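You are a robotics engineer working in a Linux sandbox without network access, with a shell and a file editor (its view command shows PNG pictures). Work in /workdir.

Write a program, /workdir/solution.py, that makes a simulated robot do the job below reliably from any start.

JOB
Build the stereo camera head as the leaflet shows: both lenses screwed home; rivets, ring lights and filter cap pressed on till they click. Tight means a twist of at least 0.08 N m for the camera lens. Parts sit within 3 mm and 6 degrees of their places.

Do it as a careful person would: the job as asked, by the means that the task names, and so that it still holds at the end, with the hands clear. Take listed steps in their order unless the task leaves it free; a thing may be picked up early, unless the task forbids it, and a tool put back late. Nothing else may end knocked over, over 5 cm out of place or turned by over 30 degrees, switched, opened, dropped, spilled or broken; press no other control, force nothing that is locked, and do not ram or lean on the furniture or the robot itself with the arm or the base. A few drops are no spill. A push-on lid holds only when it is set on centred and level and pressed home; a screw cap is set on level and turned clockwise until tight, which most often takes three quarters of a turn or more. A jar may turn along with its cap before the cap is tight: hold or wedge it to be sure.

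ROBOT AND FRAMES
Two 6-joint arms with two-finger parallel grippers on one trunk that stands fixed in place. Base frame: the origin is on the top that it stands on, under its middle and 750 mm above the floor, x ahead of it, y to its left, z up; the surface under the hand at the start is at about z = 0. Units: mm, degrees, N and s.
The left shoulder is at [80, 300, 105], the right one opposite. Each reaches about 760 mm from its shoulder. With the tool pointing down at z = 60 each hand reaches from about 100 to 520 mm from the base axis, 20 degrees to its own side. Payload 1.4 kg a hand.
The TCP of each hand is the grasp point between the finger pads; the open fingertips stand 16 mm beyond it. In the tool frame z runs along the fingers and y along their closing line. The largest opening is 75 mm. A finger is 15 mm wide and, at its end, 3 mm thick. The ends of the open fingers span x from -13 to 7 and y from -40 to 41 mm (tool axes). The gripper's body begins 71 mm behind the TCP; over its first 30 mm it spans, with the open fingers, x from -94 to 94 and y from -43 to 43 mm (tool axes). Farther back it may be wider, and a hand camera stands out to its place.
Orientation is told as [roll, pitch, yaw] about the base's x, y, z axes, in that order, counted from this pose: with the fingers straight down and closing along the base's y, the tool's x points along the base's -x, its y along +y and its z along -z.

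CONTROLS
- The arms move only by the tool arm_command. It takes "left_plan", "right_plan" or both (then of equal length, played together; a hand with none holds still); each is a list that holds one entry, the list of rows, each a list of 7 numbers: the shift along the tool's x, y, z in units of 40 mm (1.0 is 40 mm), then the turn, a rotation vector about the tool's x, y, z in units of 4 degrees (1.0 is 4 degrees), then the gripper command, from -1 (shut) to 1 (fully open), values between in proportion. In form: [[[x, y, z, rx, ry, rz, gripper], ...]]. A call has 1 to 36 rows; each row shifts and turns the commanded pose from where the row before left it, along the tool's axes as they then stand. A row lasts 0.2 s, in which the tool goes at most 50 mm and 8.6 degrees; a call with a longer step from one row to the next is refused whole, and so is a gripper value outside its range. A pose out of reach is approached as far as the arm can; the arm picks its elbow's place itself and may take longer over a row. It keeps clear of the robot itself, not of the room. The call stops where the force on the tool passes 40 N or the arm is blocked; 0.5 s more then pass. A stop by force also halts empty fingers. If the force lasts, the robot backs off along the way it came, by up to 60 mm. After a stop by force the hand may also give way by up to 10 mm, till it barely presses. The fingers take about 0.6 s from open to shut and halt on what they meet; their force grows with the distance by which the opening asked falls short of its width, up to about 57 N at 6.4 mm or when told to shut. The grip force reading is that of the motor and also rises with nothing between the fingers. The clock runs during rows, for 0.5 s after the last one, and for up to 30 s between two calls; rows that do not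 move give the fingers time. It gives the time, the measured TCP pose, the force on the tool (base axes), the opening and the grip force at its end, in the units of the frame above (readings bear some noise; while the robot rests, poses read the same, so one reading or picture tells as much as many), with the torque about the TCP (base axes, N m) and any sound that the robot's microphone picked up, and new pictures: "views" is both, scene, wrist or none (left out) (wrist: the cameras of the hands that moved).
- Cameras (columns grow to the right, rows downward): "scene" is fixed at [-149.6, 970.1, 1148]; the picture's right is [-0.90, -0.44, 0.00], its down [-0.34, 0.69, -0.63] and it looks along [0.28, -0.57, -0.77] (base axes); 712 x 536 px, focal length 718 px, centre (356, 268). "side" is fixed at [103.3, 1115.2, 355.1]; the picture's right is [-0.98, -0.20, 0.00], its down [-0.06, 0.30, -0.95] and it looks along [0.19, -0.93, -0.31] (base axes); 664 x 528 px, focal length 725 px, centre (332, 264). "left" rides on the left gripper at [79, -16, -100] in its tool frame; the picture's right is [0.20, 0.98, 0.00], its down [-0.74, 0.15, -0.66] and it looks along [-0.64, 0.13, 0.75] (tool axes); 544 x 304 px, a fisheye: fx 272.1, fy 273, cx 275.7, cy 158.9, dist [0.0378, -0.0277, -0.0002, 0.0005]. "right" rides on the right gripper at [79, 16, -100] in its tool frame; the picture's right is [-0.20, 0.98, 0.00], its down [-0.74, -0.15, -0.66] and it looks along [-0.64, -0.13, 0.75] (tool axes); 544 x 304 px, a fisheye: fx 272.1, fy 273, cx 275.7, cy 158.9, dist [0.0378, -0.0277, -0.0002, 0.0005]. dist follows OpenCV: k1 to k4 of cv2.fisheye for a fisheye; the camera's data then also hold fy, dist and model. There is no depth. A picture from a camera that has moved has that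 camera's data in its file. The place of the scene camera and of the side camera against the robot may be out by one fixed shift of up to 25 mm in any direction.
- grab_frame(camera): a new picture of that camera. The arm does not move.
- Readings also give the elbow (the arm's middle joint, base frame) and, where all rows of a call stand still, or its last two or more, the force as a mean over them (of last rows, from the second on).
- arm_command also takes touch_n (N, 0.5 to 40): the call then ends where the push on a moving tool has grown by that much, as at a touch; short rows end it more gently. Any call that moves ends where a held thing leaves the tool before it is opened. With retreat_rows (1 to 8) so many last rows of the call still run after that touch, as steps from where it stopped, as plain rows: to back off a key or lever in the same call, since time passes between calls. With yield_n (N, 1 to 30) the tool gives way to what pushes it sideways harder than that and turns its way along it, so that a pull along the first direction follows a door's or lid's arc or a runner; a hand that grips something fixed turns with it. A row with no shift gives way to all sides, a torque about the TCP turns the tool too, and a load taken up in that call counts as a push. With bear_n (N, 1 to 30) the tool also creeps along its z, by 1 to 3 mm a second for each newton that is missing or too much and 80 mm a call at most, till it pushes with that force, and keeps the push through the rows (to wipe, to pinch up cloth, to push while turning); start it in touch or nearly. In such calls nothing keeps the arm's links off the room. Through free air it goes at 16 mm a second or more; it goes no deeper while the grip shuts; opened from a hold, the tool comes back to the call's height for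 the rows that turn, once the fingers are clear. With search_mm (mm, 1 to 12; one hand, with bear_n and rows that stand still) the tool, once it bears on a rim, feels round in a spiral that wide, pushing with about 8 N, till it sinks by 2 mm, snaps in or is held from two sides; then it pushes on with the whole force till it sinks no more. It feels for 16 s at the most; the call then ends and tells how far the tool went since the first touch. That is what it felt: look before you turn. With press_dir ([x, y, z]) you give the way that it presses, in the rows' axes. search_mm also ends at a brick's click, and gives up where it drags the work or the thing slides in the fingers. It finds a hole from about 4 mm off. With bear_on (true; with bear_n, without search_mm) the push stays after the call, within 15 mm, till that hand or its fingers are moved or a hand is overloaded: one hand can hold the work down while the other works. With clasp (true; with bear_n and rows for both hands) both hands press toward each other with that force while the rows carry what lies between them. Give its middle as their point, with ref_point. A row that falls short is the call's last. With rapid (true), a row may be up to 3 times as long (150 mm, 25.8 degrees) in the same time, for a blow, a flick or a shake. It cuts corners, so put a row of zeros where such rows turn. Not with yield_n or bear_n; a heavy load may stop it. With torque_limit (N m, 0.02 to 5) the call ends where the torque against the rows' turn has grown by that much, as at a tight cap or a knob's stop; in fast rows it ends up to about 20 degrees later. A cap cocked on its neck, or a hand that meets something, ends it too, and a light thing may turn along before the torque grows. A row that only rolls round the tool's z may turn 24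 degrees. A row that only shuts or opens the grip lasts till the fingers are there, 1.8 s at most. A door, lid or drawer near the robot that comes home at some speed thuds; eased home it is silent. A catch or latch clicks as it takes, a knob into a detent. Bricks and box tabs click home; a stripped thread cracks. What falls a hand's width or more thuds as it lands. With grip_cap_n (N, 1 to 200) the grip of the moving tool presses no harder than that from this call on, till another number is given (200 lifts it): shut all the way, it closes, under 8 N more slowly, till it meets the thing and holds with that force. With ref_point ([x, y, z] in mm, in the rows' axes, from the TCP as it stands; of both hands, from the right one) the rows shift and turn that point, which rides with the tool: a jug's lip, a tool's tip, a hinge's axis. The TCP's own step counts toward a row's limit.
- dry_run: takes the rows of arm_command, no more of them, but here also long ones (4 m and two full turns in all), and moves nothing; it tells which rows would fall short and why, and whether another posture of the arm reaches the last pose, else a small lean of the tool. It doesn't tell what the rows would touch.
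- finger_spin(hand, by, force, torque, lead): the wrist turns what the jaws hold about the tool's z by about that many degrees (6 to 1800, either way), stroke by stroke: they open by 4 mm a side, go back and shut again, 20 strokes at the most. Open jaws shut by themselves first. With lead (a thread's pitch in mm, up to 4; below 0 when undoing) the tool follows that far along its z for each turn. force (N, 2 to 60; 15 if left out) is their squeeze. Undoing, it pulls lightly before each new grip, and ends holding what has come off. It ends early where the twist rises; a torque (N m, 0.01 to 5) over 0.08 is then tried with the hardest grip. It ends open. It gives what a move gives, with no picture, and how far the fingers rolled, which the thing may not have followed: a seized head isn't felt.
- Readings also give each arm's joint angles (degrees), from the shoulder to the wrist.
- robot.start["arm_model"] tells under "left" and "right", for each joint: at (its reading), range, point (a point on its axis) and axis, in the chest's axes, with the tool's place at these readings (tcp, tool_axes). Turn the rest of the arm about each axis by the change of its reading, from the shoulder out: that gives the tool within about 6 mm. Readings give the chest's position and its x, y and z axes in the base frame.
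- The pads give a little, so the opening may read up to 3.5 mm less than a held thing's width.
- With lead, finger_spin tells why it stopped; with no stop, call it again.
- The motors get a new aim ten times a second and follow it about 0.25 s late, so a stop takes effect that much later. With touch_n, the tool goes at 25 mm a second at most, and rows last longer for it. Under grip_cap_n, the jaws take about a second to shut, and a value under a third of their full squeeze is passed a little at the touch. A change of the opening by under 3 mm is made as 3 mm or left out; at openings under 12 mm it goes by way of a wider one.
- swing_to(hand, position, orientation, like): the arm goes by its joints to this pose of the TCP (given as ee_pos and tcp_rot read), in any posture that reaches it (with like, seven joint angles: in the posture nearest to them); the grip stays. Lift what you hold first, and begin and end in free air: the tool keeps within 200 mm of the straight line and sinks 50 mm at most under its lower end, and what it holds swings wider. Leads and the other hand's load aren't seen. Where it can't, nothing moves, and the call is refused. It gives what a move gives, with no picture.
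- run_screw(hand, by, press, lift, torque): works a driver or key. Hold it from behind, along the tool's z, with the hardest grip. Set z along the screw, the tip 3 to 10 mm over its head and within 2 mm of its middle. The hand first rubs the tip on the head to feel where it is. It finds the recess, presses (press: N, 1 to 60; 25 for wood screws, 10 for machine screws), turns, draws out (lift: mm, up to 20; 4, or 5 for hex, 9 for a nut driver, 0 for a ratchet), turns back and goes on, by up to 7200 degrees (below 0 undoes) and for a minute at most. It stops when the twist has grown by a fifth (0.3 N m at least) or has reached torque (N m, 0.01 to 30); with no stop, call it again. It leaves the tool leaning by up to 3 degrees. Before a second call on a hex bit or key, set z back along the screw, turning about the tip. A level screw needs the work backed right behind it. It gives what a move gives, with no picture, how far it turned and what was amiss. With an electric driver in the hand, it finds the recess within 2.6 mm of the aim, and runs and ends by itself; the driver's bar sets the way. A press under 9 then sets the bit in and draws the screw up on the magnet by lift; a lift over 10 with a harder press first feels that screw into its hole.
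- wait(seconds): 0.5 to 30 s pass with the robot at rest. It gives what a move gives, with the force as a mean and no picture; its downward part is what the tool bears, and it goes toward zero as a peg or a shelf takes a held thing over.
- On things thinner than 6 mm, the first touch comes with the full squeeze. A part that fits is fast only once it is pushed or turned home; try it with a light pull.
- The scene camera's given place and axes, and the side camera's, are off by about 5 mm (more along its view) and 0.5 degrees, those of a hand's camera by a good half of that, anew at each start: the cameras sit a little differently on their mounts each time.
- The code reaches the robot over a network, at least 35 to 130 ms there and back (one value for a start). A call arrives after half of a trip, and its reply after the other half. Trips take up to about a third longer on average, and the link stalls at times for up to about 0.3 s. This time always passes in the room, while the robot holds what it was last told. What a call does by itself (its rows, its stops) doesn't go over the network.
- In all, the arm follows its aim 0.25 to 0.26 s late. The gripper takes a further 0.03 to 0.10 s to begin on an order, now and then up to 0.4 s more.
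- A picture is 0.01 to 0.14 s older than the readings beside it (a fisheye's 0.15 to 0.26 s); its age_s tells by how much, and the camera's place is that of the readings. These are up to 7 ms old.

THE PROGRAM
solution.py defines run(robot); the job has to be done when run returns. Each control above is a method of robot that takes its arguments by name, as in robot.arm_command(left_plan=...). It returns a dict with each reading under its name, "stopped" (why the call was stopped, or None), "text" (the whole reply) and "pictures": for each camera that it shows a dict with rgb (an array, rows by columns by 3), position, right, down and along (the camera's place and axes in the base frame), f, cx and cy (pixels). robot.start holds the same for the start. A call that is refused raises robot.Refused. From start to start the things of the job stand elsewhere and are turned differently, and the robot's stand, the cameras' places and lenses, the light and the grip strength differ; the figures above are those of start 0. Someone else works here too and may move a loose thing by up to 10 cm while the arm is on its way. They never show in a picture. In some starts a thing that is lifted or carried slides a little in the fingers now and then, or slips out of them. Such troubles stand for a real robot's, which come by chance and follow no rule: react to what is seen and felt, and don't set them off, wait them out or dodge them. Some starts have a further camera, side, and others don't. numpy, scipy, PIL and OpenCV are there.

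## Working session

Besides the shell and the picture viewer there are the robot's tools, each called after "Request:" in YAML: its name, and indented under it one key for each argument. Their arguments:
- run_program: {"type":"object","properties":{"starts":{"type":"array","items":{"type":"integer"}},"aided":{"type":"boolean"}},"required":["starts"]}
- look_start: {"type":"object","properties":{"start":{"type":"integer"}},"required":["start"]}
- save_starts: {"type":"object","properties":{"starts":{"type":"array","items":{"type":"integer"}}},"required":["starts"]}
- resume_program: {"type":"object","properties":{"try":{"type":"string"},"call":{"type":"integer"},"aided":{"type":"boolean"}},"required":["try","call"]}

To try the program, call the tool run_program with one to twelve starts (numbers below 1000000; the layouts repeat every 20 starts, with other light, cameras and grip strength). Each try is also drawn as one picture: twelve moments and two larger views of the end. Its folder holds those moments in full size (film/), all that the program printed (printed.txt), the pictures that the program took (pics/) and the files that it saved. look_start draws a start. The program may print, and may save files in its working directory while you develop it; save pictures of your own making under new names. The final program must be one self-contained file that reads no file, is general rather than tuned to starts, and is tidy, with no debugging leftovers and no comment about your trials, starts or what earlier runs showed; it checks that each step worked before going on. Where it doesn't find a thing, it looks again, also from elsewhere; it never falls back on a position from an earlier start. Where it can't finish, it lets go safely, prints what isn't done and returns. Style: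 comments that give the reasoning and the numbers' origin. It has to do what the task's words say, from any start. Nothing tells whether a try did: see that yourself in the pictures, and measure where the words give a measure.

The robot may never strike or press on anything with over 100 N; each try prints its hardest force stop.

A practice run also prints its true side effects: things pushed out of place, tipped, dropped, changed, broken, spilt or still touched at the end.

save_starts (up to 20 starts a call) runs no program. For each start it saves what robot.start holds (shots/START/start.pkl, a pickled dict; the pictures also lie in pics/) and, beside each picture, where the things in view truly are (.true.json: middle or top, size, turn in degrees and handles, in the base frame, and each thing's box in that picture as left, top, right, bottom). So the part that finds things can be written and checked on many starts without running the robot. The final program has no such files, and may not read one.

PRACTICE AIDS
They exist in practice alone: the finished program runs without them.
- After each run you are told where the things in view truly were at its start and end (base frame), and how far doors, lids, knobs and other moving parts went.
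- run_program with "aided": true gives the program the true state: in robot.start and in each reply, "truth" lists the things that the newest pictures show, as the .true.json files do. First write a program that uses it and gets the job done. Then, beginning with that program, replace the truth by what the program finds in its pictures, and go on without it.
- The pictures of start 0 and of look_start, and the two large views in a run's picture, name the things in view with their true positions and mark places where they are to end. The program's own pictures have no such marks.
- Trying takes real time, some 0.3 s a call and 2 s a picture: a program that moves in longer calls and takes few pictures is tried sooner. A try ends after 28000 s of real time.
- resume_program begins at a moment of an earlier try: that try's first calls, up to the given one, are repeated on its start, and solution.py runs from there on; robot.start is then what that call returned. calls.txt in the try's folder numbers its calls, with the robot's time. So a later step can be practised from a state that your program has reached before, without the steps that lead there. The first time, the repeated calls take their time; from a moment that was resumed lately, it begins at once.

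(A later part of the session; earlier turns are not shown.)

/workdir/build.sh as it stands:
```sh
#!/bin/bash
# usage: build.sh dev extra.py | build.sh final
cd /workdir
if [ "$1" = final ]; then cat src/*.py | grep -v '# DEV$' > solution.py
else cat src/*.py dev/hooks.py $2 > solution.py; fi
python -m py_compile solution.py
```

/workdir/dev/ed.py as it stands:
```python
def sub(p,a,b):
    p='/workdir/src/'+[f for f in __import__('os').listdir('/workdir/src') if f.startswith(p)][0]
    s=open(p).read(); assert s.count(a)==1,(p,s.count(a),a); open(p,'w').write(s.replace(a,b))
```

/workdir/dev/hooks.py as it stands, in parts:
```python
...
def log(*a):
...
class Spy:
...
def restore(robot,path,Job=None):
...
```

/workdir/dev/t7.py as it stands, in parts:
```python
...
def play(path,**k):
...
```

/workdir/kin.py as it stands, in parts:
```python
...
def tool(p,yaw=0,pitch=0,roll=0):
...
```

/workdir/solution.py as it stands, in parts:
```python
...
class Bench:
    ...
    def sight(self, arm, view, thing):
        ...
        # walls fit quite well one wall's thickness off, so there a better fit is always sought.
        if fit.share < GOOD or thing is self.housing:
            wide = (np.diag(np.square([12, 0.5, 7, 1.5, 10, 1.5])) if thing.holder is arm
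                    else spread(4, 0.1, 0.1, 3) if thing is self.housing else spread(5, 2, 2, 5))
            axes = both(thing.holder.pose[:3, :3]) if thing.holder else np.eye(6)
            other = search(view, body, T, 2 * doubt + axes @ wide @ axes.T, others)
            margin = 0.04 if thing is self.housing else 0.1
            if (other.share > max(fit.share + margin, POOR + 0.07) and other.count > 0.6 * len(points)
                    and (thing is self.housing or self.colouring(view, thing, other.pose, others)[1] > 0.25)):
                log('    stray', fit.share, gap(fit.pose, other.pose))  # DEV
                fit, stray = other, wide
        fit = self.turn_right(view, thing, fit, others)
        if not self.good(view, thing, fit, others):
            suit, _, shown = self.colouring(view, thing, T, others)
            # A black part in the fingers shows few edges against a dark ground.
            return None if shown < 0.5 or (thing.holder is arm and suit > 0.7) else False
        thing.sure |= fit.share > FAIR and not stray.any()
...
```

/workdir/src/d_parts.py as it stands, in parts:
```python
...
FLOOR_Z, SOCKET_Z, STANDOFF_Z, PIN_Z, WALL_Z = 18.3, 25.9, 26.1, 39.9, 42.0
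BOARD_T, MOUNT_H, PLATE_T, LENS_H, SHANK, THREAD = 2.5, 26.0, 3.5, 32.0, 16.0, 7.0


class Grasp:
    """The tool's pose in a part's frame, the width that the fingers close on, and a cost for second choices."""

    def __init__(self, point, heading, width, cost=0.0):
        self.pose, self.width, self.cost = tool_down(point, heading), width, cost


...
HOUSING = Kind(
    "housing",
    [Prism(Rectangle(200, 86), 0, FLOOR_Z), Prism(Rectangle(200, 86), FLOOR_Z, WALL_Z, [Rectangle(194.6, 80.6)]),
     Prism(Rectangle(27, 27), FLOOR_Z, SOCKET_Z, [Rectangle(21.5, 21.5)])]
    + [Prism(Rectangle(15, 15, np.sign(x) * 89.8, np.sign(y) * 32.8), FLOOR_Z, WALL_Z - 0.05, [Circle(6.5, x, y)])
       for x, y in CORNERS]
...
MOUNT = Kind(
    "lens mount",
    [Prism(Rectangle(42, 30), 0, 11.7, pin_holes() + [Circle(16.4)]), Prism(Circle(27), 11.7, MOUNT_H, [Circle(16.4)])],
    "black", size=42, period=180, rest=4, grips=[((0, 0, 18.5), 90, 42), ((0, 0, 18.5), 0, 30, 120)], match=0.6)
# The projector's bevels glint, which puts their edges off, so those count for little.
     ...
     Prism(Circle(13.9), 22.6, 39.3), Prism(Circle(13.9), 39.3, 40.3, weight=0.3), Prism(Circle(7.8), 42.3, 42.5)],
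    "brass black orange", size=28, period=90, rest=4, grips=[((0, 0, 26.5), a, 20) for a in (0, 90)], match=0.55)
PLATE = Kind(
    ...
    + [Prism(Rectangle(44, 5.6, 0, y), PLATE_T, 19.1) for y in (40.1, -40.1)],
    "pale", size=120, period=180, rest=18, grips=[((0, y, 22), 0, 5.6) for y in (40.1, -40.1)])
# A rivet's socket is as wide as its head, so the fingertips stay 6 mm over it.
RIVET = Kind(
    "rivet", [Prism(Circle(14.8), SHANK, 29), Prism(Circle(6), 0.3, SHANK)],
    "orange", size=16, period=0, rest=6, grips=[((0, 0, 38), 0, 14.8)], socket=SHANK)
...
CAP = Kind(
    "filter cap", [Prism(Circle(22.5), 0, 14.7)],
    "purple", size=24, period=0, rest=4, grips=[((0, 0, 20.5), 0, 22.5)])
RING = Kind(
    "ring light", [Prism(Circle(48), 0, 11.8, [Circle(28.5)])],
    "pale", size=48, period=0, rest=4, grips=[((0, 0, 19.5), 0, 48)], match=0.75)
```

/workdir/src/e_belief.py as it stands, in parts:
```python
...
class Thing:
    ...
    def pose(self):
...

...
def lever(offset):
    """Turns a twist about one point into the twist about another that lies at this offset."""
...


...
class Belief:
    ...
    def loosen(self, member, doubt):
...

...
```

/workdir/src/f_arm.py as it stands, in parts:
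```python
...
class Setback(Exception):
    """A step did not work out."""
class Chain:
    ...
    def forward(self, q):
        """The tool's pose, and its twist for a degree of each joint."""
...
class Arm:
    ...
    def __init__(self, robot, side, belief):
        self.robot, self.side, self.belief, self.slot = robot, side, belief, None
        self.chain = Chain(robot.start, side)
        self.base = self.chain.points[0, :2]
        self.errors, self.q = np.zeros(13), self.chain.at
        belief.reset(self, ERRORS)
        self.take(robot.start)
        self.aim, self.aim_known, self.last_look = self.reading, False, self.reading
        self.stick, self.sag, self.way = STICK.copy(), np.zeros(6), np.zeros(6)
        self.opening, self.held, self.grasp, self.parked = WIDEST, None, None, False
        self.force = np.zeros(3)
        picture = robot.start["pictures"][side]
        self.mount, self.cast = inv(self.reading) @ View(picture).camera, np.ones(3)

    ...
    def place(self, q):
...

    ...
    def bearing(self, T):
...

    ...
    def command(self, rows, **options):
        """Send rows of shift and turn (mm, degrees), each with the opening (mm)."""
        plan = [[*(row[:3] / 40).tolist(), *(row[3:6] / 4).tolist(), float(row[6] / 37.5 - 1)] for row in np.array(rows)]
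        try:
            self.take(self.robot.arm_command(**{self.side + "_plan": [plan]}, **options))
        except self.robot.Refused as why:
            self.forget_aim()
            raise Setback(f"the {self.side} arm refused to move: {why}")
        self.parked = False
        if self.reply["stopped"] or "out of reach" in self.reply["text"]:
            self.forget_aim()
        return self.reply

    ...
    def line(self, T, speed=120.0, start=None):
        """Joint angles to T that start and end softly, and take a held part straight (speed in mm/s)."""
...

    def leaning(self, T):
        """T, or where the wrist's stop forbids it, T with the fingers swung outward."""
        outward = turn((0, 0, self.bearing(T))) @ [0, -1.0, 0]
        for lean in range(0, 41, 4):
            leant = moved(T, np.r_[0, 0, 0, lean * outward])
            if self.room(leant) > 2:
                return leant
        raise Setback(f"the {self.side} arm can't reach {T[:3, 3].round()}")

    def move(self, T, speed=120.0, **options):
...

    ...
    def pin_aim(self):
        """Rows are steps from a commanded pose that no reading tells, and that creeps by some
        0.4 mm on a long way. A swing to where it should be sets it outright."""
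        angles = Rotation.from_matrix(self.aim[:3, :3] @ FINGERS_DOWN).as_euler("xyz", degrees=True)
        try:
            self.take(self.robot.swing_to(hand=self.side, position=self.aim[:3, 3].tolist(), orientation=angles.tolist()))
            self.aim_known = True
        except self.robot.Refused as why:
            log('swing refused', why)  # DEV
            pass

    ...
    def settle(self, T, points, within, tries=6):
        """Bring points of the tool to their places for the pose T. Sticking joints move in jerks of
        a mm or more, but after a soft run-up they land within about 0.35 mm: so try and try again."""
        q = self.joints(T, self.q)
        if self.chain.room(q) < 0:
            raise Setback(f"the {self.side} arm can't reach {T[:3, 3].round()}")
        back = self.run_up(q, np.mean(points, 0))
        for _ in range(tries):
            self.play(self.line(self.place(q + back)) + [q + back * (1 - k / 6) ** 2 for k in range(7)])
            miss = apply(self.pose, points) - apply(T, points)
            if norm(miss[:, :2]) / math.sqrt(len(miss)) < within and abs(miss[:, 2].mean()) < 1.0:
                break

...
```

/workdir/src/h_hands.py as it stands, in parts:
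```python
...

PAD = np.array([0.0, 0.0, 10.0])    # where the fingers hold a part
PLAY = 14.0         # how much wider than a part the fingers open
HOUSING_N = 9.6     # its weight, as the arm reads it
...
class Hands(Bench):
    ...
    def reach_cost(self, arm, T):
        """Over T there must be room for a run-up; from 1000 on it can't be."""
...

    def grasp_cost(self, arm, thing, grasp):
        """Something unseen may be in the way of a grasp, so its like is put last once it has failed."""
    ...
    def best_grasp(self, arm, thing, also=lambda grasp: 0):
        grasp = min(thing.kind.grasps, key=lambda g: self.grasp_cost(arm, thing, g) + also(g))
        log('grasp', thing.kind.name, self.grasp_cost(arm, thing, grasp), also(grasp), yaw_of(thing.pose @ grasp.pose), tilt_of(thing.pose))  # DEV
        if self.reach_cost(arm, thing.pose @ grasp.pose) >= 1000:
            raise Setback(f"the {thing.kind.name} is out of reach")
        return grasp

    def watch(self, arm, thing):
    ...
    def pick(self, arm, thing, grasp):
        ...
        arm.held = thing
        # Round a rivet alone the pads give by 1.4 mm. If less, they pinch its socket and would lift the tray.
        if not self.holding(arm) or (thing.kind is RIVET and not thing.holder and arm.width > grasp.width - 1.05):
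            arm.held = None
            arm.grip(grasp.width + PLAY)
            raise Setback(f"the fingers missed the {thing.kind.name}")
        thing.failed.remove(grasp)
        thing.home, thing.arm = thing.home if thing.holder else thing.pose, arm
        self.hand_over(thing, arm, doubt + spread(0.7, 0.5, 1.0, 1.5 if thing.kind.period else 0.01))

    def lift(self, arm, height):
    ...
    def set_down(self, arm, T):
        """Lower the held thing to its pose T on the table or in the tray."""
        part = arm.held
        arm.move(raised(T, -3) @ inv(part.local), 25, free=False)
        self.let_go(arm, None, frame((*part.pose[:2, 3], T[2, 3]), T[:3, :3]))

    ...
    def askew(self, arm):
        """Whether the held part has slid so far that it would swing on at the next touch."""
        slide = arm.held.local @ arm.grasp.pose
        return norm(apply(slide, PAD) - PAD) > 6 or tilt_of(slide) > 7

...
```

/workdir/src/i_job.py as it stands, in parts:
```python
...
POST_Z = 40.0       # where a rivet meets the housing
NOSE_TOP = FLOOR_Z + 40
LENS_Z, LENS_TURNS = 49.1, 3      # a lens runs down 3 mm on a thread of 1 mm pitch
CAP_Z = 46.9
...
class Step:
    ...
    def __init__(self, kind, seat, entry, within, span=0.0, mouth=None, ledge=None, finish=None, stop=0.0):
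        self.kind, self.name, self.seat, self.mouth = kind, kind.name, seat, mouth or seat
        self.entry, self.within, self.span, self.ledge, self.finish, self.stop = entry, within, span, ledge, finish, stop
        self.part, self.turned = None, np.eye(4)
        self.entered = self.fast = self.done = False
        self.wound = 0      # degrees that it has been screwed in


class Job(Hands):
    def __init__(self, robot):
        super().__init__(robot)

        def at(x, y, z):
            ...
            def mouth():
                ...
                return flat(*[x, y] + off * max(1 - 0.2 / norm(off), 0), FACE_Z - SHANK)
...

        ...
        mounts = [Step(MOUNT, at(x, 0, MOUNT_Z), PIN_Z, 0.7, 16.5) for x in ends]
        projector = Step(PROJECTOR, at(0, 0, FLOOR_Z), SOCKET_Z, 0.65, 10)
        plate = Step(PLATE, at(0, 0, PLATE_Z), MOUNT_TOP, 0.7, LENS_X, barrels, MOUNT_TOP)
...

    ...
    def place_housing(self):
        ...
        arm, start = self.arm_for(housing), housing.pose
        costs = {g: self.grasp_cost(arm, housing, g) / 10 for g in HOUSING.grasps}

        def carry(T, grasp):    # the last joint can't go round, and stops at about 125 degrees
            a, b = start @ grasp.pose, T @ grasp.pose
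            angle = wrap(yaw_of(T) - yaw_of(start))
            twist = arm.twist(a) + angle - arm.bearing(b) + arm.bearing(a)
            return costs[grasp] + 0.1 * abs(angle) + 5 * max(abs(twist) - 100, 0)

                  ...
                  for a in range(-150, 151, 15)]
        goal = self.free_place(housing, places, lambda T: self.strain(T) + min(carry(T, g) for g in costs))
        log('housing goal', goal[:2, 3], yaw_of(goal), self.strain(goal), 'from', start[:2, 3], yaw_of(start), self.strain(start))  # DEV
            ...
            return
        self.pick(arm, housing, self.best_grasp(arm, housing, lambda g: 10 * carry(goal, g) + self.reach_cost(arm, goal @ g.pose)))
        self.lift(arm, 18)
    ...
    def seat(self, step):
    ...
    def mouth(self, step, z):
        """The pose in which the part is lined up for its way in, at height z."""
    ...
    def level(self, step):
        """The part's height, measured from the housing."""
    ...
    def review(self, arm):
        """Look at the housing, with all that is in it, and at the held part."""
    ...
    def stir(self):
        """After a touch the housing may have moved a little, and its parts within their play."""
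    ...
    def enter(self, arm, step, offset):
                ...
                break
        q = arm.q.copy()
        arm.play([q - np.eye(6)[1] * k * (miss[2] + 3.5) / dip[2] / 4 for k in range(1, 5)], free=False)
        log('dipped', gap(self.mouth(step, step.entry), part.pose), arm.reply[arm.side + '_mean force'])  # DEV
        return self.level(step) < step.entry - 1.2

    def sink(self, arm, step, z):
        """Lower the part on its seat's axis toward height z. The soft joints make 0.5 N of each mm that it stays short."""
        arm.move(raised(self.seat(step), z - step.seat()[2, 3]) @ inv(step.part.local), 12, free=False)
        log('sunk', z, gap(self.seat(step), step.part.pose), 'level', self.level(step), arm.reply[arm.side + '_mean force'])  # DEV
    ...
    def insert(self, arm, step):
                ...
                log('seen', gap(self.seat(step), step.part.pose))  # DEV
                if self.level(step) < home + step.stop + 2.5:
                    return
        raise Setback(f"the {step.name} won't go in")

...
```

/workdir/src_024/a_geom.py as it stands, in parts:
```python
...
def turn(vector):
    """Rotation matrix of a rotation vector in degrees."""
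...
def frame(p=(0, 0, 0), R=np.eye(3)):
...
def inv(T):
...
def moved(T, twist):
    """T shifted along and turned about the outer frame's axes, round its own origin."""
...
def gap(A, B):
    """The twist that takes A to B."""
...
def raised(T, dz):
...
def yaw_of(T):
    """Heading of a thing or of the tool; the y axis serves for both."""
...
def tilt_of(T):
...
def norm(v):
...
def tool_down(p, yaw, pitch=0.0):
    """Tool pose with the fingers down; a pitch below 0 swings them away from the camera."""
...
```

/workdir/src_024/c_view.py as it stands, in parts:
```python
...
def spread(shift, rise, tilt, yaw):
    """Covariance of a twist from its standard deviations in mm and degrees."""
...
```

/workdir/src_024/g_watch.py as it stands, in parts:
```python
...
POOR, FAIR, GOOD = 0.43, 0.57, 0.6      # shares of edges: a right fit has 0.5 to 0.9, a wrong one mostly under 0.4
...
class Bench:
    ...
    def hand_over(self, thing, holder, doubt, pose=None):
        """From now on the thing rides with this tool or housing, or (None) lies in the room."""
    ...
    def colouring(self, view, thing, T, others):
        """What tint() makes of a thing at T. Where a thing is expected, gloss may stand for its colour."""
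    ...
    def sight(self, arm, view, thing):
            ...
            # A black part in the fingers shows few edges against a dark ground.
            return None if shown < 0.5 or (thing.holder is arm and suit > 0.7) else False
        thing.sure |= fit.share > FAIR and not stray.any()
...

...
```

```bash
cd /workdir && cat dev/x8.py; grep -h -E 'TRUTH (face|lens mount)|PLACED face' runs/023_start2*/log.txt runs/024_start*/log.txt | cut -c1-140 | head -70; grep -v -E ' share |head pan' runs/025_start44/log.txt | awk '$1>=440 && $1<=480' | grep -v wiggle | cut -c1-130
```

```text
class X(Job):
    def inspect(s,arm,step):
        try: Job.inspect(s,arm,step)
        finally: truth_log(arm.robot,s,arm.side)
def run(robot):
    robot=Spy(robot); s=restore(robot,'/workdir/runs/017_start1/o/state_513.pkl',X)
    try:
        # the rivets of that try are loose: leave them out of the picture
        for st in s.steps:
            if st.kind is RIVET: st.part.known=False; st.part.seated=False; st.part.holder=None
            elif st.done:
                seat=st.seat()@st.turned; m=gap(seat,st.part.local); log(st.name,m)
                s.hand_over(st.part,s.housing,spread(0.6,0.1,0.1,0.4),s.housing.pose@moved(seat,m.clip(-1,1)*[1,1,0,0,0,1]))
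        step=next(x for x in s.steps if not x.done); step.entered=True
        s.assemble()
    except Exception: log(traceback.format_exc())
 282   471 PLACED face plate True [-0.02  0.22  0.15 -0.06 -0.13  0.12] 42.45
 284   471 TRUTH face plate [-1.9  1.2 52. ] [42.0, 62.0] 0 -122.00
 284   471 TRUTH lens mount [-51.3   1.   42. ] [29.0, 55.0] 0 -122.00
 284   471 TRUTH lens mount [48.9  1.1 42. ] [29.0, 55.0] 0 -122.00
 431   703 TRUTH face plate [-0.5  0.8 52. ] [42.0, 62.0] 0 -122.00
 431   703 TRUTH lens mount [-50.8   0.1  42. ] [29.0, 55.0] 0 -123.00
 431   703 TRUTH lens mount [49.4  0.2 42. ] [29.0, 55.0] 0 -122.00
 670  1192 TRUTH face plate [-1.4  0.3 52. ] [42.0, 62.0] 0 -122.00
 670  1192 TRUTH lens mount [-50.8   0.1  42. ] [29.0, 55.0] 0 -123.00
 670  1192 TRUTH lens mount [49.4  0.2 42. ] [29.0, 55.0] 0 -123.00
 299   492 PLACED face plate True [-0.34 -0.33 -0.03 -0.13  0.16 -0.07] 42.27
 301   492 TRUTH face plate [-0.1 -1.  52. ] [42.0, 62.0] 0 -177.00
 301   492 TRUTH lens mount [50.  -0.6 42. ] [29.0, 55.0] 0 -177.00
 301   492 TRUTH lens mount [-49.    0.6  42. ] [29.0, 55.0] 0 -177.00
 271   443 PLACED face plate True [ 0.04  0.38 -0.33 -0.05 -0.18 -0.28] 41.97
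 273   443 TRUTH face plate [ 0.9 -0.5 52. ] [42.0, 62.0] 0 29.00
 273   443 TRUTH lens mount [51.5 -0.8 42. ] [29.0, 55.0] 0 -150.00
 273   443 TRUTH lens mount [-49.2   0.7  42. ] [29.0, 55.0] 0 -150.00
 440   712 TRUTH face plate [ 0.  0. 52.] [42.0, 62.0] 0 30.00
 440   712 TRUTH lens mount [50.6 -0.3 42. ] [29.0, 55.0] 0 -150.00
 440   712 TRUTH lens mount [-49.2   0.7  42. ] [29.0, 55.0] 0 -150.00
 694  1223 TRUTH face plate [ 0.5  0.9 52. ] [42.0, 62.0] 0 29.00
 694  1223 TRUTH lens mount [50.6  0.5 42. ] [29.0, 55.0] 0 -152.00
 694  1223 TRUTH lens mount [-49.2  -0.1  42. ] [29.0, 55.0] 0 -151.00
 363   573 PLACED face plate True [-0.55 -0.73 -0.11 -0.11  0.13 -0.26] 42.19
 365   573 TRUTH face plate [ 1.3  0.6 52. ] [42.0, 62.0] 0 -159.00
 365   573 TRUTH lens mount [-49.4  -0.3  42. ] [29.0, 55.0] 0 -159.00
 365   573 TRUTH lens mount [50.3 -0.  42. ] [29.0, 55.0] 0 -159.00
 544   876 TRUTH face plate [-0.9  0.4 52. ] [42.0, 62.0] 0 -159.00
 544   876 TRUTH lens mount [-50.3   0.   42. ] [29.0, 55.0] 0 -159.00
 544   876 TRUTH lens mount [49.4  0.3 42. ] [29.0, 55.0] 0 -159.00
 879  1635 TRUTH face plate [-0.4 -0.9 52. ] [42.0, 62.0] 0 -159.00
 879  1635 TRUTH lens mount [-50.3   0.   42. ] [29.0, 55.0] 0 -161.00
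 879  1635 TRUTH lens mount [50. -1. 42.] [29.0, 55.0] 0 -160.00
 274   446 PLACED face plate True [-0.57  0.2   0.01  0.39  0.03  0.63] 42.31
 276   446 TRUTH face plate [ 1.   0.1 52. ] [42.0, 62.0] 0 84.00
 276   446 TRUTH lens mount [-49.4  -0.   42. ] [29.0, 55.0] 0 -96.00
 276   446 TRUTH lens mount [50.2  1.1 42. ] [29.0, 55.0] 0 -97.00
 419   678 TRUTH face plate [ 0.  0. 52.] [42.0, 62.0] 0 83.00
 419   678 TRUTH lens mount [-49.4  -0.   42. ] [29.0, 55.0] 0 -96.00
 419   678 TRUTH lens mount [50.2  1.1 42. ] [29.0, 55.0] 0 -97.00
 661  1168 TRUTH face plate [ 0.  0. 52.] [42.0, 62.0] 0 83.00
 661  1168 TRUTH lens mount [-50.4  -0.1  42. ] [29.0, 55.0] 0 -99.00
 661  1168 TRUTH lens mount [50.4  0.1 42. ] [29.0, 55.0] 0 -98.00
 268   448 PLACED face plate True [-0.33 -0.48  0.38 -0.24 -0.15 -0.  ] 42.68
 270   448 TRUTH face plate [-1.  -0.3 52. ] [42.0, 62.0] 0 -107.00
 270   448 TRUTH lens mount [-50.3   0.3  42. ] [29.0, 55.0] 0 -107.00
 270   448 TRUTH lens mount [49.   0.4 42. ] [29.0, 55.0] 0 -107.00
 409   681 TRUTH face plate [-0.3  1.  52. ] [42.0, 62.0] 0 -107.00
 409   681 TRUTH lens mount [-50.3   0.3  42. ] [29.0, 55.0] 0 -107.00
 409   681 TRUTH lens mount [49.   0.4 42. ] [29.0, 55.0] 0 -106.00
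 673  1230 TRUTH face plate [-0.3  1.  52. ] [42.0, 62.0] 0 -108.00
 673  1230 TRUTH lens mount [-49.3   0.6  42. ] [29.0, 55.0] 0 -109.00
 673  1230 TRUTH lens mount [50.3 -0.3 42. ] [29.0, 55.0] 0 -108.00
 311   509 PLACED face plate True [-0.4  -0.89 -0.07 -0.35  0.15 -0.01] 42.23
 313   509 TRUTH face plate [-0.7 -1.9 52. ] [42.0, 62.0] 0 20.00
 313   509 TRUTH lens mount [-50.    0.1  42. ] [29.0, 55.0] 0 -160.00
 313   509 TRUTH lens mount [50.  -0.1 42. ] [29.0, 55.0] 0 -160.00
 464   753 TRUTH face plate [-0.9  0.3 52. ] [42.0, 62.0] 0 20.00
 464   753 TRUTH lens mount [-50.    0.1  42. ] [29.0, 55.0] 0 -160.00
 464   753 TRUTH lens mount [49.6 -1.  42. ] [29.0, 55.0] 0 -160.00
 699  1239 TRUTH face plate [-0.9  0.3 52. ] [42.0, 62.0] 0 20.00
 699  1239 TRUTH lens mount [-50.9   0.4  42. ] [29.0, 55.0] 0 -162.00
 699  1239 TRUTH lens mount [49.   0.2 42. ] [29.0, 55.0] 0 -162.00
 285   452 PLACED face plate True [-0.57  0.37  0.32  0.36 -0.06  0.11] 42.62
 287   452 TRUTH face plate [-1.2  0.7 52. ] [42.0, 62.0] 0 -104.00
 287   452 TRUTH lens mount [49.5 -0.  42. ] [29.0, 55.0] 0 -104.00
 287   452 TRUTH lens mount [-50.4  -0.2  42. ] [29.0, 55.0] 0 -104.00
 445   711 TRUTH face plate [-1.2  0.7 52. ] [42.0, 62.0] 0 -104.00
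 445   711 TRUTH lens mount [49.5 -0.  42. ] [29.0, 55.0] 0 -104.00
 440   729 sunk 36.50 [ 0.27 -0.23  5.79 -0.03  0.06 -0.32] level 35.59 [0.19, 1.38, 0.51]
 441   730 sunk 30.30 [ 0.33 -0.87  0.99  0.07  0.07 -0.32] level 30.79 [-0.25, 1.1, 1.48]
 442   730 seen [ 0.09 -0.88  1.11 -0.11  0.15 -0.23]
 443   732 bear 8 [-0.35 -0.39  0.13 -0.11  0.25 -0.13] [-0.45, -0.8, 6.56]
 444   734 bear 12 [-0.73 -0.39 -0.27 -0.11  0.25 -0.13] [0.27, 1.02, 12.07]
 445   736   !! arm_command  heard: snap
 445   736 bear 16 [-1.31 -0.2  -1.57 -0.11  0.25 -0.03] [0.03, 0.26, 15.92]
 449   740 PLACED rivet True [ 0.02  0.71 -0.16 -0.23  0.    0.  ] 29.64
 449   740 STATE before 7 wall 2437.94 cpu 38.95
 449   740 grasp rivet 4.45 0 0.00 0.14
 457   754 at grasp [-0.19 -0.29 -0.34  0.02  0.32  0.19]
 458   756 gripped 13.50 50.20
 460   758 in hand [ 0.35 -0.07 38.04] 1.76
 460   758 seat cost 23.80 21.15
 463   763 STATE over 7 wall 2493.67 cpu 40.28
 467   771 hover 2.41 [-1.41  2.05  2.71  0.02 -0.21  0.24]
 471   780 hover 0.47 [-0.16  0.46  3.51  0.41  0.02  0.04]
 475   788 hover 0.91 [-0.55  0.78  1.48 -0.   -0.1   0.11]
 476   790 dipped [-0.25 -0.34 -2.1  -0.38  0.5  -0.2 ] [-1.17, -1.59, -0.69]
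 477   792 sunk 36.50 [ 0.84 -0.71  5.42 -0.03  0.22 -0.3 ] level 35.22 [1.15, 1.9, 0.3]
 478   793 sunk 30.30 [ 0.13 -0.32  2.18  0.05  0.03 -0.2 ] level 31.98 [0.67, 1.05, 0.74]
 479   793 seen [ 0.06 -0.59  2.04  0.23 -0.01 -0.21]
 480   796 bear 8 [-0.3  -0.1   0.2  -0.43  0.02  0.21] [-0.71, -0.41, 6.33]
```

```bash
cd /workdir && rm -rf src_025 && cp -r src src_025 && cat > tmp/e1.py <<'E'
exec(open('dev/ed.py').read())
# grasps
sub('d_','((0, 0, 18.5), 90, 42), ((0, 0, 18.5), 0, 30, 120)','((0, 0, 20.5), 90, 42), ((0, 0, 20.5), 0, 30, 120)')
sub('d_','((0, 0, 26.5), a, 20)','((0, 0, 28), a, 20)')
sub('d_','((0, y, 22), 0, 5.6)','((0, y, 24.5), 0, 5.6)')
sub('d_','((0, 0, 19.5), 0, 48)','((0, 0, 21), 0, 48)')
sub('d_','''BOARD_T, MOUNT_H, PLATE_T, LENS_H, SHANK, THREAD = 2.5, 26.0, 3.5, 32.0, 16.0, 7.0
''','''BOARD_T, MOUNT_H, PLATE_T, LENS_H, SHANK, THREAD = 2.5, 26.0, 3.5, 32.0, 16.0, 7.0
PAD = np.array([0.0, 0.0, 10.0])    # where the fingers hold a part, in the tool's frame
TIP_REACH = 19.2                    # how far from the TCP the fingertips are felt to touch
''')
sub('d_','''    """The tool's pose in a part's frame, the width that the fingers close on, and a cost for second choices."""

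    def __init__(self, point, heading, width, cost=0.0):
        self.pose, self.width, self.cost = tool_down(point, heading), width, cost
''','''    """The tool's pose in a part's frame before the fingers shut (pose) and after (hold), the width
    that they close on, and a cost for second choices."""

    def __init__(self, point, heading, width, cost=0.0):
        self.pose = self.hold = tool_down(point, heading)
        self.width, self.cost = width, cost

    def leant(self, lean):
        """This grasp with the tool swung about the pads by a rotation vector in the part's frame.
        Shutting pads right the part, but not about their closing line."""
        other, lean = copy.copy(self), self.pose[:3, :3].T @ lean
        pads = raised(self.pose, 0.1 * norm(lean)) @ frame(PAD)     # a corner of the fingertips dips
        other.pose, other.hold = (pads @ frame(R=turn(v)) @ frame(-PAD) for v in (lean, lean * [0, 1, 0]))
        other.cost += 15 * norm(lean) + 15 * abs(lean[0])
        return other
''')
sub('h_','''PAD = np.array([0.0, 0.0, 10.0])    # where the fingers hold a part
''','')
sub('f_','''    def leaning(self, T):
        """T, or where the wrist's stop forbids it, T with the fingers swung outward."""
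        outward = turn((0, 0, self.bearing(T))) @ [0, -1.0, 0]
        for lean in range(0, 41, 4):
            leant = moved(T, np.r_[0, 0, 0, lean * outward])
''','''    def outward(self, T):
        """The axis about which the fingers at T swing away from the arm's base."""
        return turn((0, 0, self.bearing(T))) @ [0, -1.0, 0]

    def leaning(self, T):
        """T, or where the wrist's stop forbids it, T with the fingers swung outward."""
        for lean in range(0, 41, 4):
            leant = moved(T, np.r_[0, 0, 0, lean * self.outward(T)])
''')
sub('h_','''        grasp = min(thing.kind.grasps, key=lambda g: self.grasp_cost(arm, thing, g) + also(g))
        log('grasp', thing.kind.name, self.grasp_cost(arm, thing, grasp), also(grasp), yaw_of(thing.pose @ grasp.pose), tilt_of(thing.pose))  # DEV
        if self.reach_cost(arm, thing.pose @ grasp.pose) >= 1000:
            raise Setback(f"the {thing.kind.name} is out of reach")
        return grasp
''','''        """The cheapest grasp; where the arm reaches none, one with the fingers swung outward."""
        axis = thing.pose[:3, :3].T @ arm.outward(thing.pose)
        for leans in ([0], [5, 10, 15, 20]):
            grasps = [g.leant(lean * axis) for g in thing.kind.grasps for lean in leans]
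            grasp = min(grasps, key=lambda g: self.grasp_cost(arm, thing, g) + also(g))
            log('grasp', thing.kind.name, self.grasp_cost(arm, thing, grasp), also(grasp), yaw_of(thing.pose @ grasp.pose), tilt_of(thing.pose), leans)  # DEV
            if self.reach_cost(arm, thing.pose @ grasp.pose) < 1000:
                return grasp
        raise Setback(f"the {thing.kind.name} is out of reach")
''')
sub('h_','''        self.hand_over(thing, arm, doubt + spread(0.7, 0.5, 1.0, 1.5 if thing.kind.period else 0.01))
''','''        self.hand_over(thing, arm, doubt + spread(0.7, 0.5, 1.0, 1.5 if thing.kind.period else 0.01),
                       thing.pose @ grasp.pose @ inv(grasp.hold))
''')
sub('h_','slide = arm.held.local @ arm.grasp.pose','slide = arm.held.local @ arm.grasp.hold')
sub('h_','''        arm.move(raised(T, -3) @ inv(part.local), 25, free=False)
''','''        tool = raised(T, -3) @ inv(part.local)
        arm.move(raised(tool, max(TIP_REACH + 1 - tool[2, 3], 0)), 25, free=False)      # fingertips off the table
''')
sub('i_','''        costs = {g: self.grasp_cost(arm, housing, g) / 10 for g in HOUSING.grasps}

        def carry(T, grasp):    # the last joint can't go round, and stops at about 125 degrees
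''','''        costs = {g: self.grasp_cost(arm, housing, g) / 10 for g in HOUSING.grasps}

        def carry(T, grasp):    # the last joint can't go round, and stops at about 125 degrees
''')
sub('i_','return costs[grasp] + 0.1 * abs(angle)','return 0.1 * abs(angle)')
sub('i_','min(carry(T, g) for g in costs))','min(costs[g] + carry(T, g) for g in costs))')
sub('i_','lambda g: 10 * carry(goal, g) + self.reach_cost(arm, goal @ g.pose)','lambda g: 5 * carry(goal, g) + self.reach_cost(arm, goal @ g.hold)')
# strays of held things
sub('g_','''                    and (thing is self.housing or self.colouring(view, thing, other.pose, others)[1] > 0.25)):''',
'''                    and (thing is self.housing or other.share > GOOD
                         or self.colouring(view, thing, other.pose, others)[1] > 0.25)):''')
sub('g_','(thing.holder is arm and suit > 0.7)','(thing.holder is arm and thing.kind is MOUNT and suit > 0.7)')
# aim drift
sub('f_','''        self.parked = False
        if self.reply["stopped"]''','''        self.parked, self.unpinned = False, self.unpinned + 1
        if self.reply["stopped"]''')
sub('f_','''        self.force = np.zeros(3)
        picture''','''        self.force, self.unpinned = np.zeros(3), 0      # calls since the aim was last set outright
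        picture''')
sub('f_','''            self.aim_known = True
''','''            self.aim_known, self.unpinned = True, 0
''')
sub('f_','''            self.play(self.line(self.place(q + back)) + [q + back * (1 - k / 6) ** 2 for k in range(7)])
''','''            if self.unpinned > 5:
                self.move(self.place(q + back), free=False, rest=1)
                self.pin_aim()
            self.play(self.line(self.place(q + back)) + [q + back * (1 - k / 6) ** 2 for k in range(7)])
''')
# entries
sub('i_','NOSE_TOP = FLOOR_Z + 40\n','NOSE_TOP = FLOOR_Z + 42.4\n')
sub('i_','at(0, 0, FLOOR_Z), SOCKET_Z, 0.65, 10)','at(0, 0, FLOOR_Z), SOCKET_Z + 0.4, 0.65, 10)')
sub('i_','''        q = arm.q.copy()
        arm.play([q - np.eye(6)[1] * k * (miss[2] + 3.5) / dip[2] / 4 for k in range(1, 5)], free=False)
        log('dipped', gap(self.mouth(step, step.entry), part.pose), arm.reply[arm.side + '_mean force'])  # DEV
        return self.level(step) < step.entry - 1.2
''','''        q = arm.q.copy()
        for depths in (np.linspace(-miss[2], 3.5, 5)[1:], [4.7, 6]):    # the shoulder may stick short of the first
            arm.play([q - np.eye(6)[1] * (miss[2] + depth) / dip[2] for depth in depths], free=False)
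            log('dipped', gap(self.mouth(step, step.entry), part.pose), arm.reply[arm.side + '_mean force'])  # DEV
            if self.level(step) < step.entry - 1.2:
                return True
        return False
''')
sub('i_','''                if self.level(step) < home + step.stop + 2.5:
                    return
''','''                if self.level(step) < step.engaged():
                    return
''')
sub('i_','''        self.wound = 0      # degrees that it has been screwed in
''','''        self.wound = 0      # degrees that it has been screwed in

    def engaged(self):
        """The height under which it counts as in. A press fit may hold it up once it is past its last edge."""
        near_home = self.seat()[2, 3] + self.stop + 2.5
        return max(near_home, (self.ledge or self.entry) - 3) if self.kind in (RIVET, CAP, RING) else near_home
''')
E
python tmp/e1.py && grep -n "failed" src/*.py
```

```text
src/e_belief.py:19:        self.failed = []        # grasps that didn't work
src/g_watch.py:81:        thing.last_seen, thing.failed = thing.local, []
src/h_hands.py:39:        """Something unseen may be in the way of a grasp, so its like is put last once it has failed."""
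src/h_hands.py:42:                       for g in thing.failed)
src/h_hands.py:75:        thing.failed.append(grasp)
src/h_hands.py:101:        thing.failed.remove(grasp)
```

```bash
cd /workdir && cat > dev/x10.py <<'E'
STATE='@STATE@'
class X(Job):
    def wiggle(s,arm,step):
        if step.kind is not RIVET: return Job.wiggle(s,arm,step)
        part=step.part; F=lambda: arm.reply[arm.side+'_mean force']; G=lambda: gap(s.seat(step),part.pose)
        top=s.level(step)+1.3
        for k in range(12):
            if s.level(step)<step.ledge-1.2: break
            spot=moved(s.seat(step),np.r_[0.3*math.sqrt(k)*turn((0,0,137*k))[:,0],0,0,0])
            at=lambda z: raised(spot,z-step.seat()[2,3])@inv(part.local)
            arm.move(raised(arm.pose,top-s.level(step)),12,free=False); log(' lifted',G(),s.level(step),F())
            arm.move(at(top),12,free=False); log(' across',G(),s.level(step),F())
            dip = (lever(part.pose[:3, 3] - arm.pose[:3, 3]) @ arm.chain.forward(arm.q)[1])[:3, 1]
            q=arm.q.copy(); d=s.level(step)-step.ledge+2.5
            arm.play([q-np.eye(6)[1]*d*j/4/dip[2] for j in range(1,5)],free=False); log('hop',k,G(),s.level(step),F())
        s.stir()
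        return s.level(step)<step.ledge-1.2
def run(robot):
    robot=Spy(robot); s=restore(robot,'/workdir/runs/'+STATE,X)
    for a in s.arms:
        a.unpinned=0
        if a.grasp: a.grasp.hold=a.grasp.pose
    try:
        step=next(x for x in s.steps if not x.done); arm=step.part.holder
        s.insert(arm,step); log('IN')
    except Exception: log(traceback.format_exc())
E
sed 's#@STATE@#025_start44/o/state_301.pkl#' dev/x10.py > tmp/x.py && ./build.sh dev tmp/x.py
```

```text
(no output)
```

Request:
resume_program:
  try: "025_start44"
  call: 301
  aided: true

```text
start 44: the program ran to its end; ended at 505 s after 11 calls; force stops 0; side effects: head pin0 is still touched; picture: runs/026_start44/film.png
truly, at the start (base frame, mm): camera housing middle [261.0, 246.0, 21.0], turned 173.0 degrees; dot projector middle [235.0, 589.0, 25.0], turned -87.0 degrees; face plate middle [390.0, 528.0, 28.0], turned -87.0 degrees; sensor board middle [298.0, 569.0, 18.0], turned -87.0 degrees; lens mount middle [238.0, 525.0, 17.0], turned -87.0 degrees; sensor board middle [302.0, 479.0, 18.0], turned -87.0 degrees; lens mount middle [241.0, 460.0, 17.0], turned -87.0 degrees; push rivet middle [261.0, -116.0, 21.0], turned -90.0 degrees; push rivet middle [261.0, -166.0, 21.0], turned -90.0 degrees; push rivet middle [262.0, -216.0, 21.0], turned -90.0 degrees; push rivet middle [262.0, -266.0, 21.0], turned -90.0 degrees; camera lens middle [343.0, -131.0, 22.0], turned -90.0 degrees; camera lens middle [343.0, -197.0, 22.0], turned -90.0 degrees; ring light middle [409.0, -142.0, 10.0], turned -90.0 degrees; ring light middle [410.0, -238.0, 10.0], turned -90.0 degrees; filter cap middle [344.0, -259.0, 12.0], turned -90.0 degrees
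truly, at the end (base frame, mm): camera housing middle [193.0, 12.0, 21.0], turned 172.0 degrees; dot projector middle [193.0, 13.0, 39.0], turned 82.0 degrees; face plate middle [192.0, 13.0, 52.0], turned 173.0 degrees; sensor board middle [143.0, 19.0, 28.0], turned 172.0 degrees; lens mount middle [143.0, 19.0, 42.0], turned 172.0 degrees; sensor board middle [243.0, 6.0, 28.0], turned 172.0 degrees; lens mount middle [242.0, 6.0, 42.0], turned 173.0 degrees; push rivet middle [99.0, -8.0, 46.0], turned -36.0 degrees; push rivet middle [261.0, -166.0, 21.0], turned -90.0 degrees; push rivet middle [262.0, -216.0, 21.0], turned -90.0 degrees; push rivet middle [262.0, -266.0, 21.0], turned -90.0 degrees; camera lens middle [343.0, -131.0, 22.0], turned -90.0 degrees; camera lens middle [343.0, -197.0, 22.0], turned -90.0 degrees; ring light middle [409.0, -142.0, 10.0], turned -90.0 degrees; ring light middle [410.0, -238.0, 10.0], turned -90.0 degrees; filter cap middle [344.0, -259.0, 12.0], turned -90.0 degrees
```

```bash
cd /workdir; grep -v -E ' share |head pan' runs/026_start44/log.txt | cut -c1-150
```

```text
 305   494 hover 0.68 [-0.38  0.9   2.33 -0.03  0.15  0.01]
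 308   500 hover 0.31 [ 0.24  0.67  2.27  0.12 -0.05  0.1 ]
 309   502 dipped [ 0.19 -0.83 -5.48 -1.17 -0.16  0.21] [0.42, -0.45, 0.0]
 310   504 sunk 36.50 [ 0.71 -0.36  6.07 -0.36 -0.29 -0.19] level 35.88 [-0.27, 1.24, 0.5]
 311   505 sunk 30.30 [ 0.22 -0.02  1.85 -0.16 -0.28 -0.19] level 31.65 [0.2, 1.68, 0.64]
 312   505 seen [-0.38 -0.6   1.82 -0.36 -0.29  0.08]
 312   505 IN
```

```bash
cd /workdir && python - <<'E'
s=open('dev/x10.py').read()
s=s[:s.index("        s.insert(arm,step); log('IN')")]+'''        s.insert(arm,step); log('IN'); part=step.part
        for n in range(10):
            # spoil the plate's place with the rivet, then try again
            up=lambda z,d=np.zeros(3): raised(moved(s.seat(step),np.r_[d,0,0,0]),z-step.seat()[2,3])@inv(part.local)
            d=2.6*turn((0,0,n*108+20))[:,0]
            arm.move(up(43.2),12,free=False); arm.move(up(43.2,d),6,free=False); log('spoilt',gap(s.seat(step),part.pose),s.level(step))
            arm.move(raised(arm.pose,16),25,free=False); arm.pin_aim(); s.stir(); s.belief.loosen(s.plate,spread(1,0,0,0.5)); s.review(arm)
            log('PLATE OFF',gap(s.seat(step),s.mouth(step,step.seat()[2,3]))[:2])
            c=_S['clock']
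            try: s.insert(arm,step); log('IN',n,_S['clock']-c)
            except Setback as why: log('FAILED',n,why); break
    except Exception: log(traceback.format_exc())
'''
open('dev/x10.py','w').write(s)
E
sed 's#@STATE@#025_start44/o/state_301.pkl#' dev/x10.py > tmp/x.py && ./build.sh dev tmp/x.py
```

```text
(no output)
```

Request:
resume_program:
  try: "025_start44"
  call: 301
  aided: true

```text
start 44: the program ran to its end; ended at 767 s after 180 calls; force stops 0; side effects: head pin0 is still touched; picture: runs/027_start44/film.png
truly, at the start (base frame, mm): camera housing middle [261.0, 246.0, 21.0], turned 173.0 degrees; dot projector middle [235.0, 589.0, 25.0], turned -87.0 degrees; face plate middle [390.0, 528.0, 28.0], turned -87.0 degrees; sensor board middle [298.0, 569.0, 18.0], turned -87.0 degrees; lens mount middle [238.0, 525.0, 17.0], turned -87.0 degrees; sensor board middle [302.0, 479.0, 18.0], turned -87.0 degrees; lens mount middle [241.0, 460.0, 17.0], turned -87.0 degrees; push rivet middle [261.0, -116.0, 21.0], turned -90.0 degrees; push rivet middle [261.0, -166.0, 21.0], turned -90.0 degrees; push rivet middle [262.0, -216.0, 21.0], turned -90.0 degrees; push rivet middle [262.0, -266.0, 21.0], turned -90.0 degrees; camera lens middle [343.0, -131.0, 22.0], turned -90.0 degrees; camera lens middle [343.0, -197.0, 22.0], turned -90.0 degrees; ring light middle [409.0, -142.0, 10.0], turned -90.0 degrees; ring light middle [410.0, -238.0, 10.0], turned -90.0 degrees; filter cap middle [344.0, -259.0, 12.0], turned -90.0 degrees
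truly, at the end (base frame, mm): camera housing middle [193.0, 13.0, 21.0], turned 172.0 degrees; dot projector middle [193.0, 13.0, 39.0], turned 82.0 degrees; face plate middle [193.0, 13.0, 52.0], turned 172.0 degrees; lens mount middle [143.0, 19.0, 42.0], turned 173.0 degrees; lens mount middle [242.0, 6.0, 42.0], turned 172.0 degrees; push rivet middle [99.0, -7.0, 46.0], turned -34.0 degrees; push rivet middle [261.0, -166.0, 21.0], turned -90.0 degrees; push rivet middle [262.0, -216.0, 21.0], turned -90.0 degrees; push rivet middle [262.0, -266.0, 21.0], turned -90.0 degrees; camera lens middle [343.0, -131.0, 22.0], turned -90.0 degrees; camera lens middle [343.0, -197.0, 22.0], turned -90.0 degrees; ring light middle [409.0, -142.0, 10.0], turned -90.0 degrees; ring light middle [410.0, -238.0, 10.0], turned -90.0 degrees; filter cap middle [344.0, -259.0, 12.0], turned -90.0 degrees; sensor tray middle [328.0, 526.0, 9.0], turned -87.0 degrees; lens tray middle [331.0, -191.0, 11.0], turned -90.0 degrees
```

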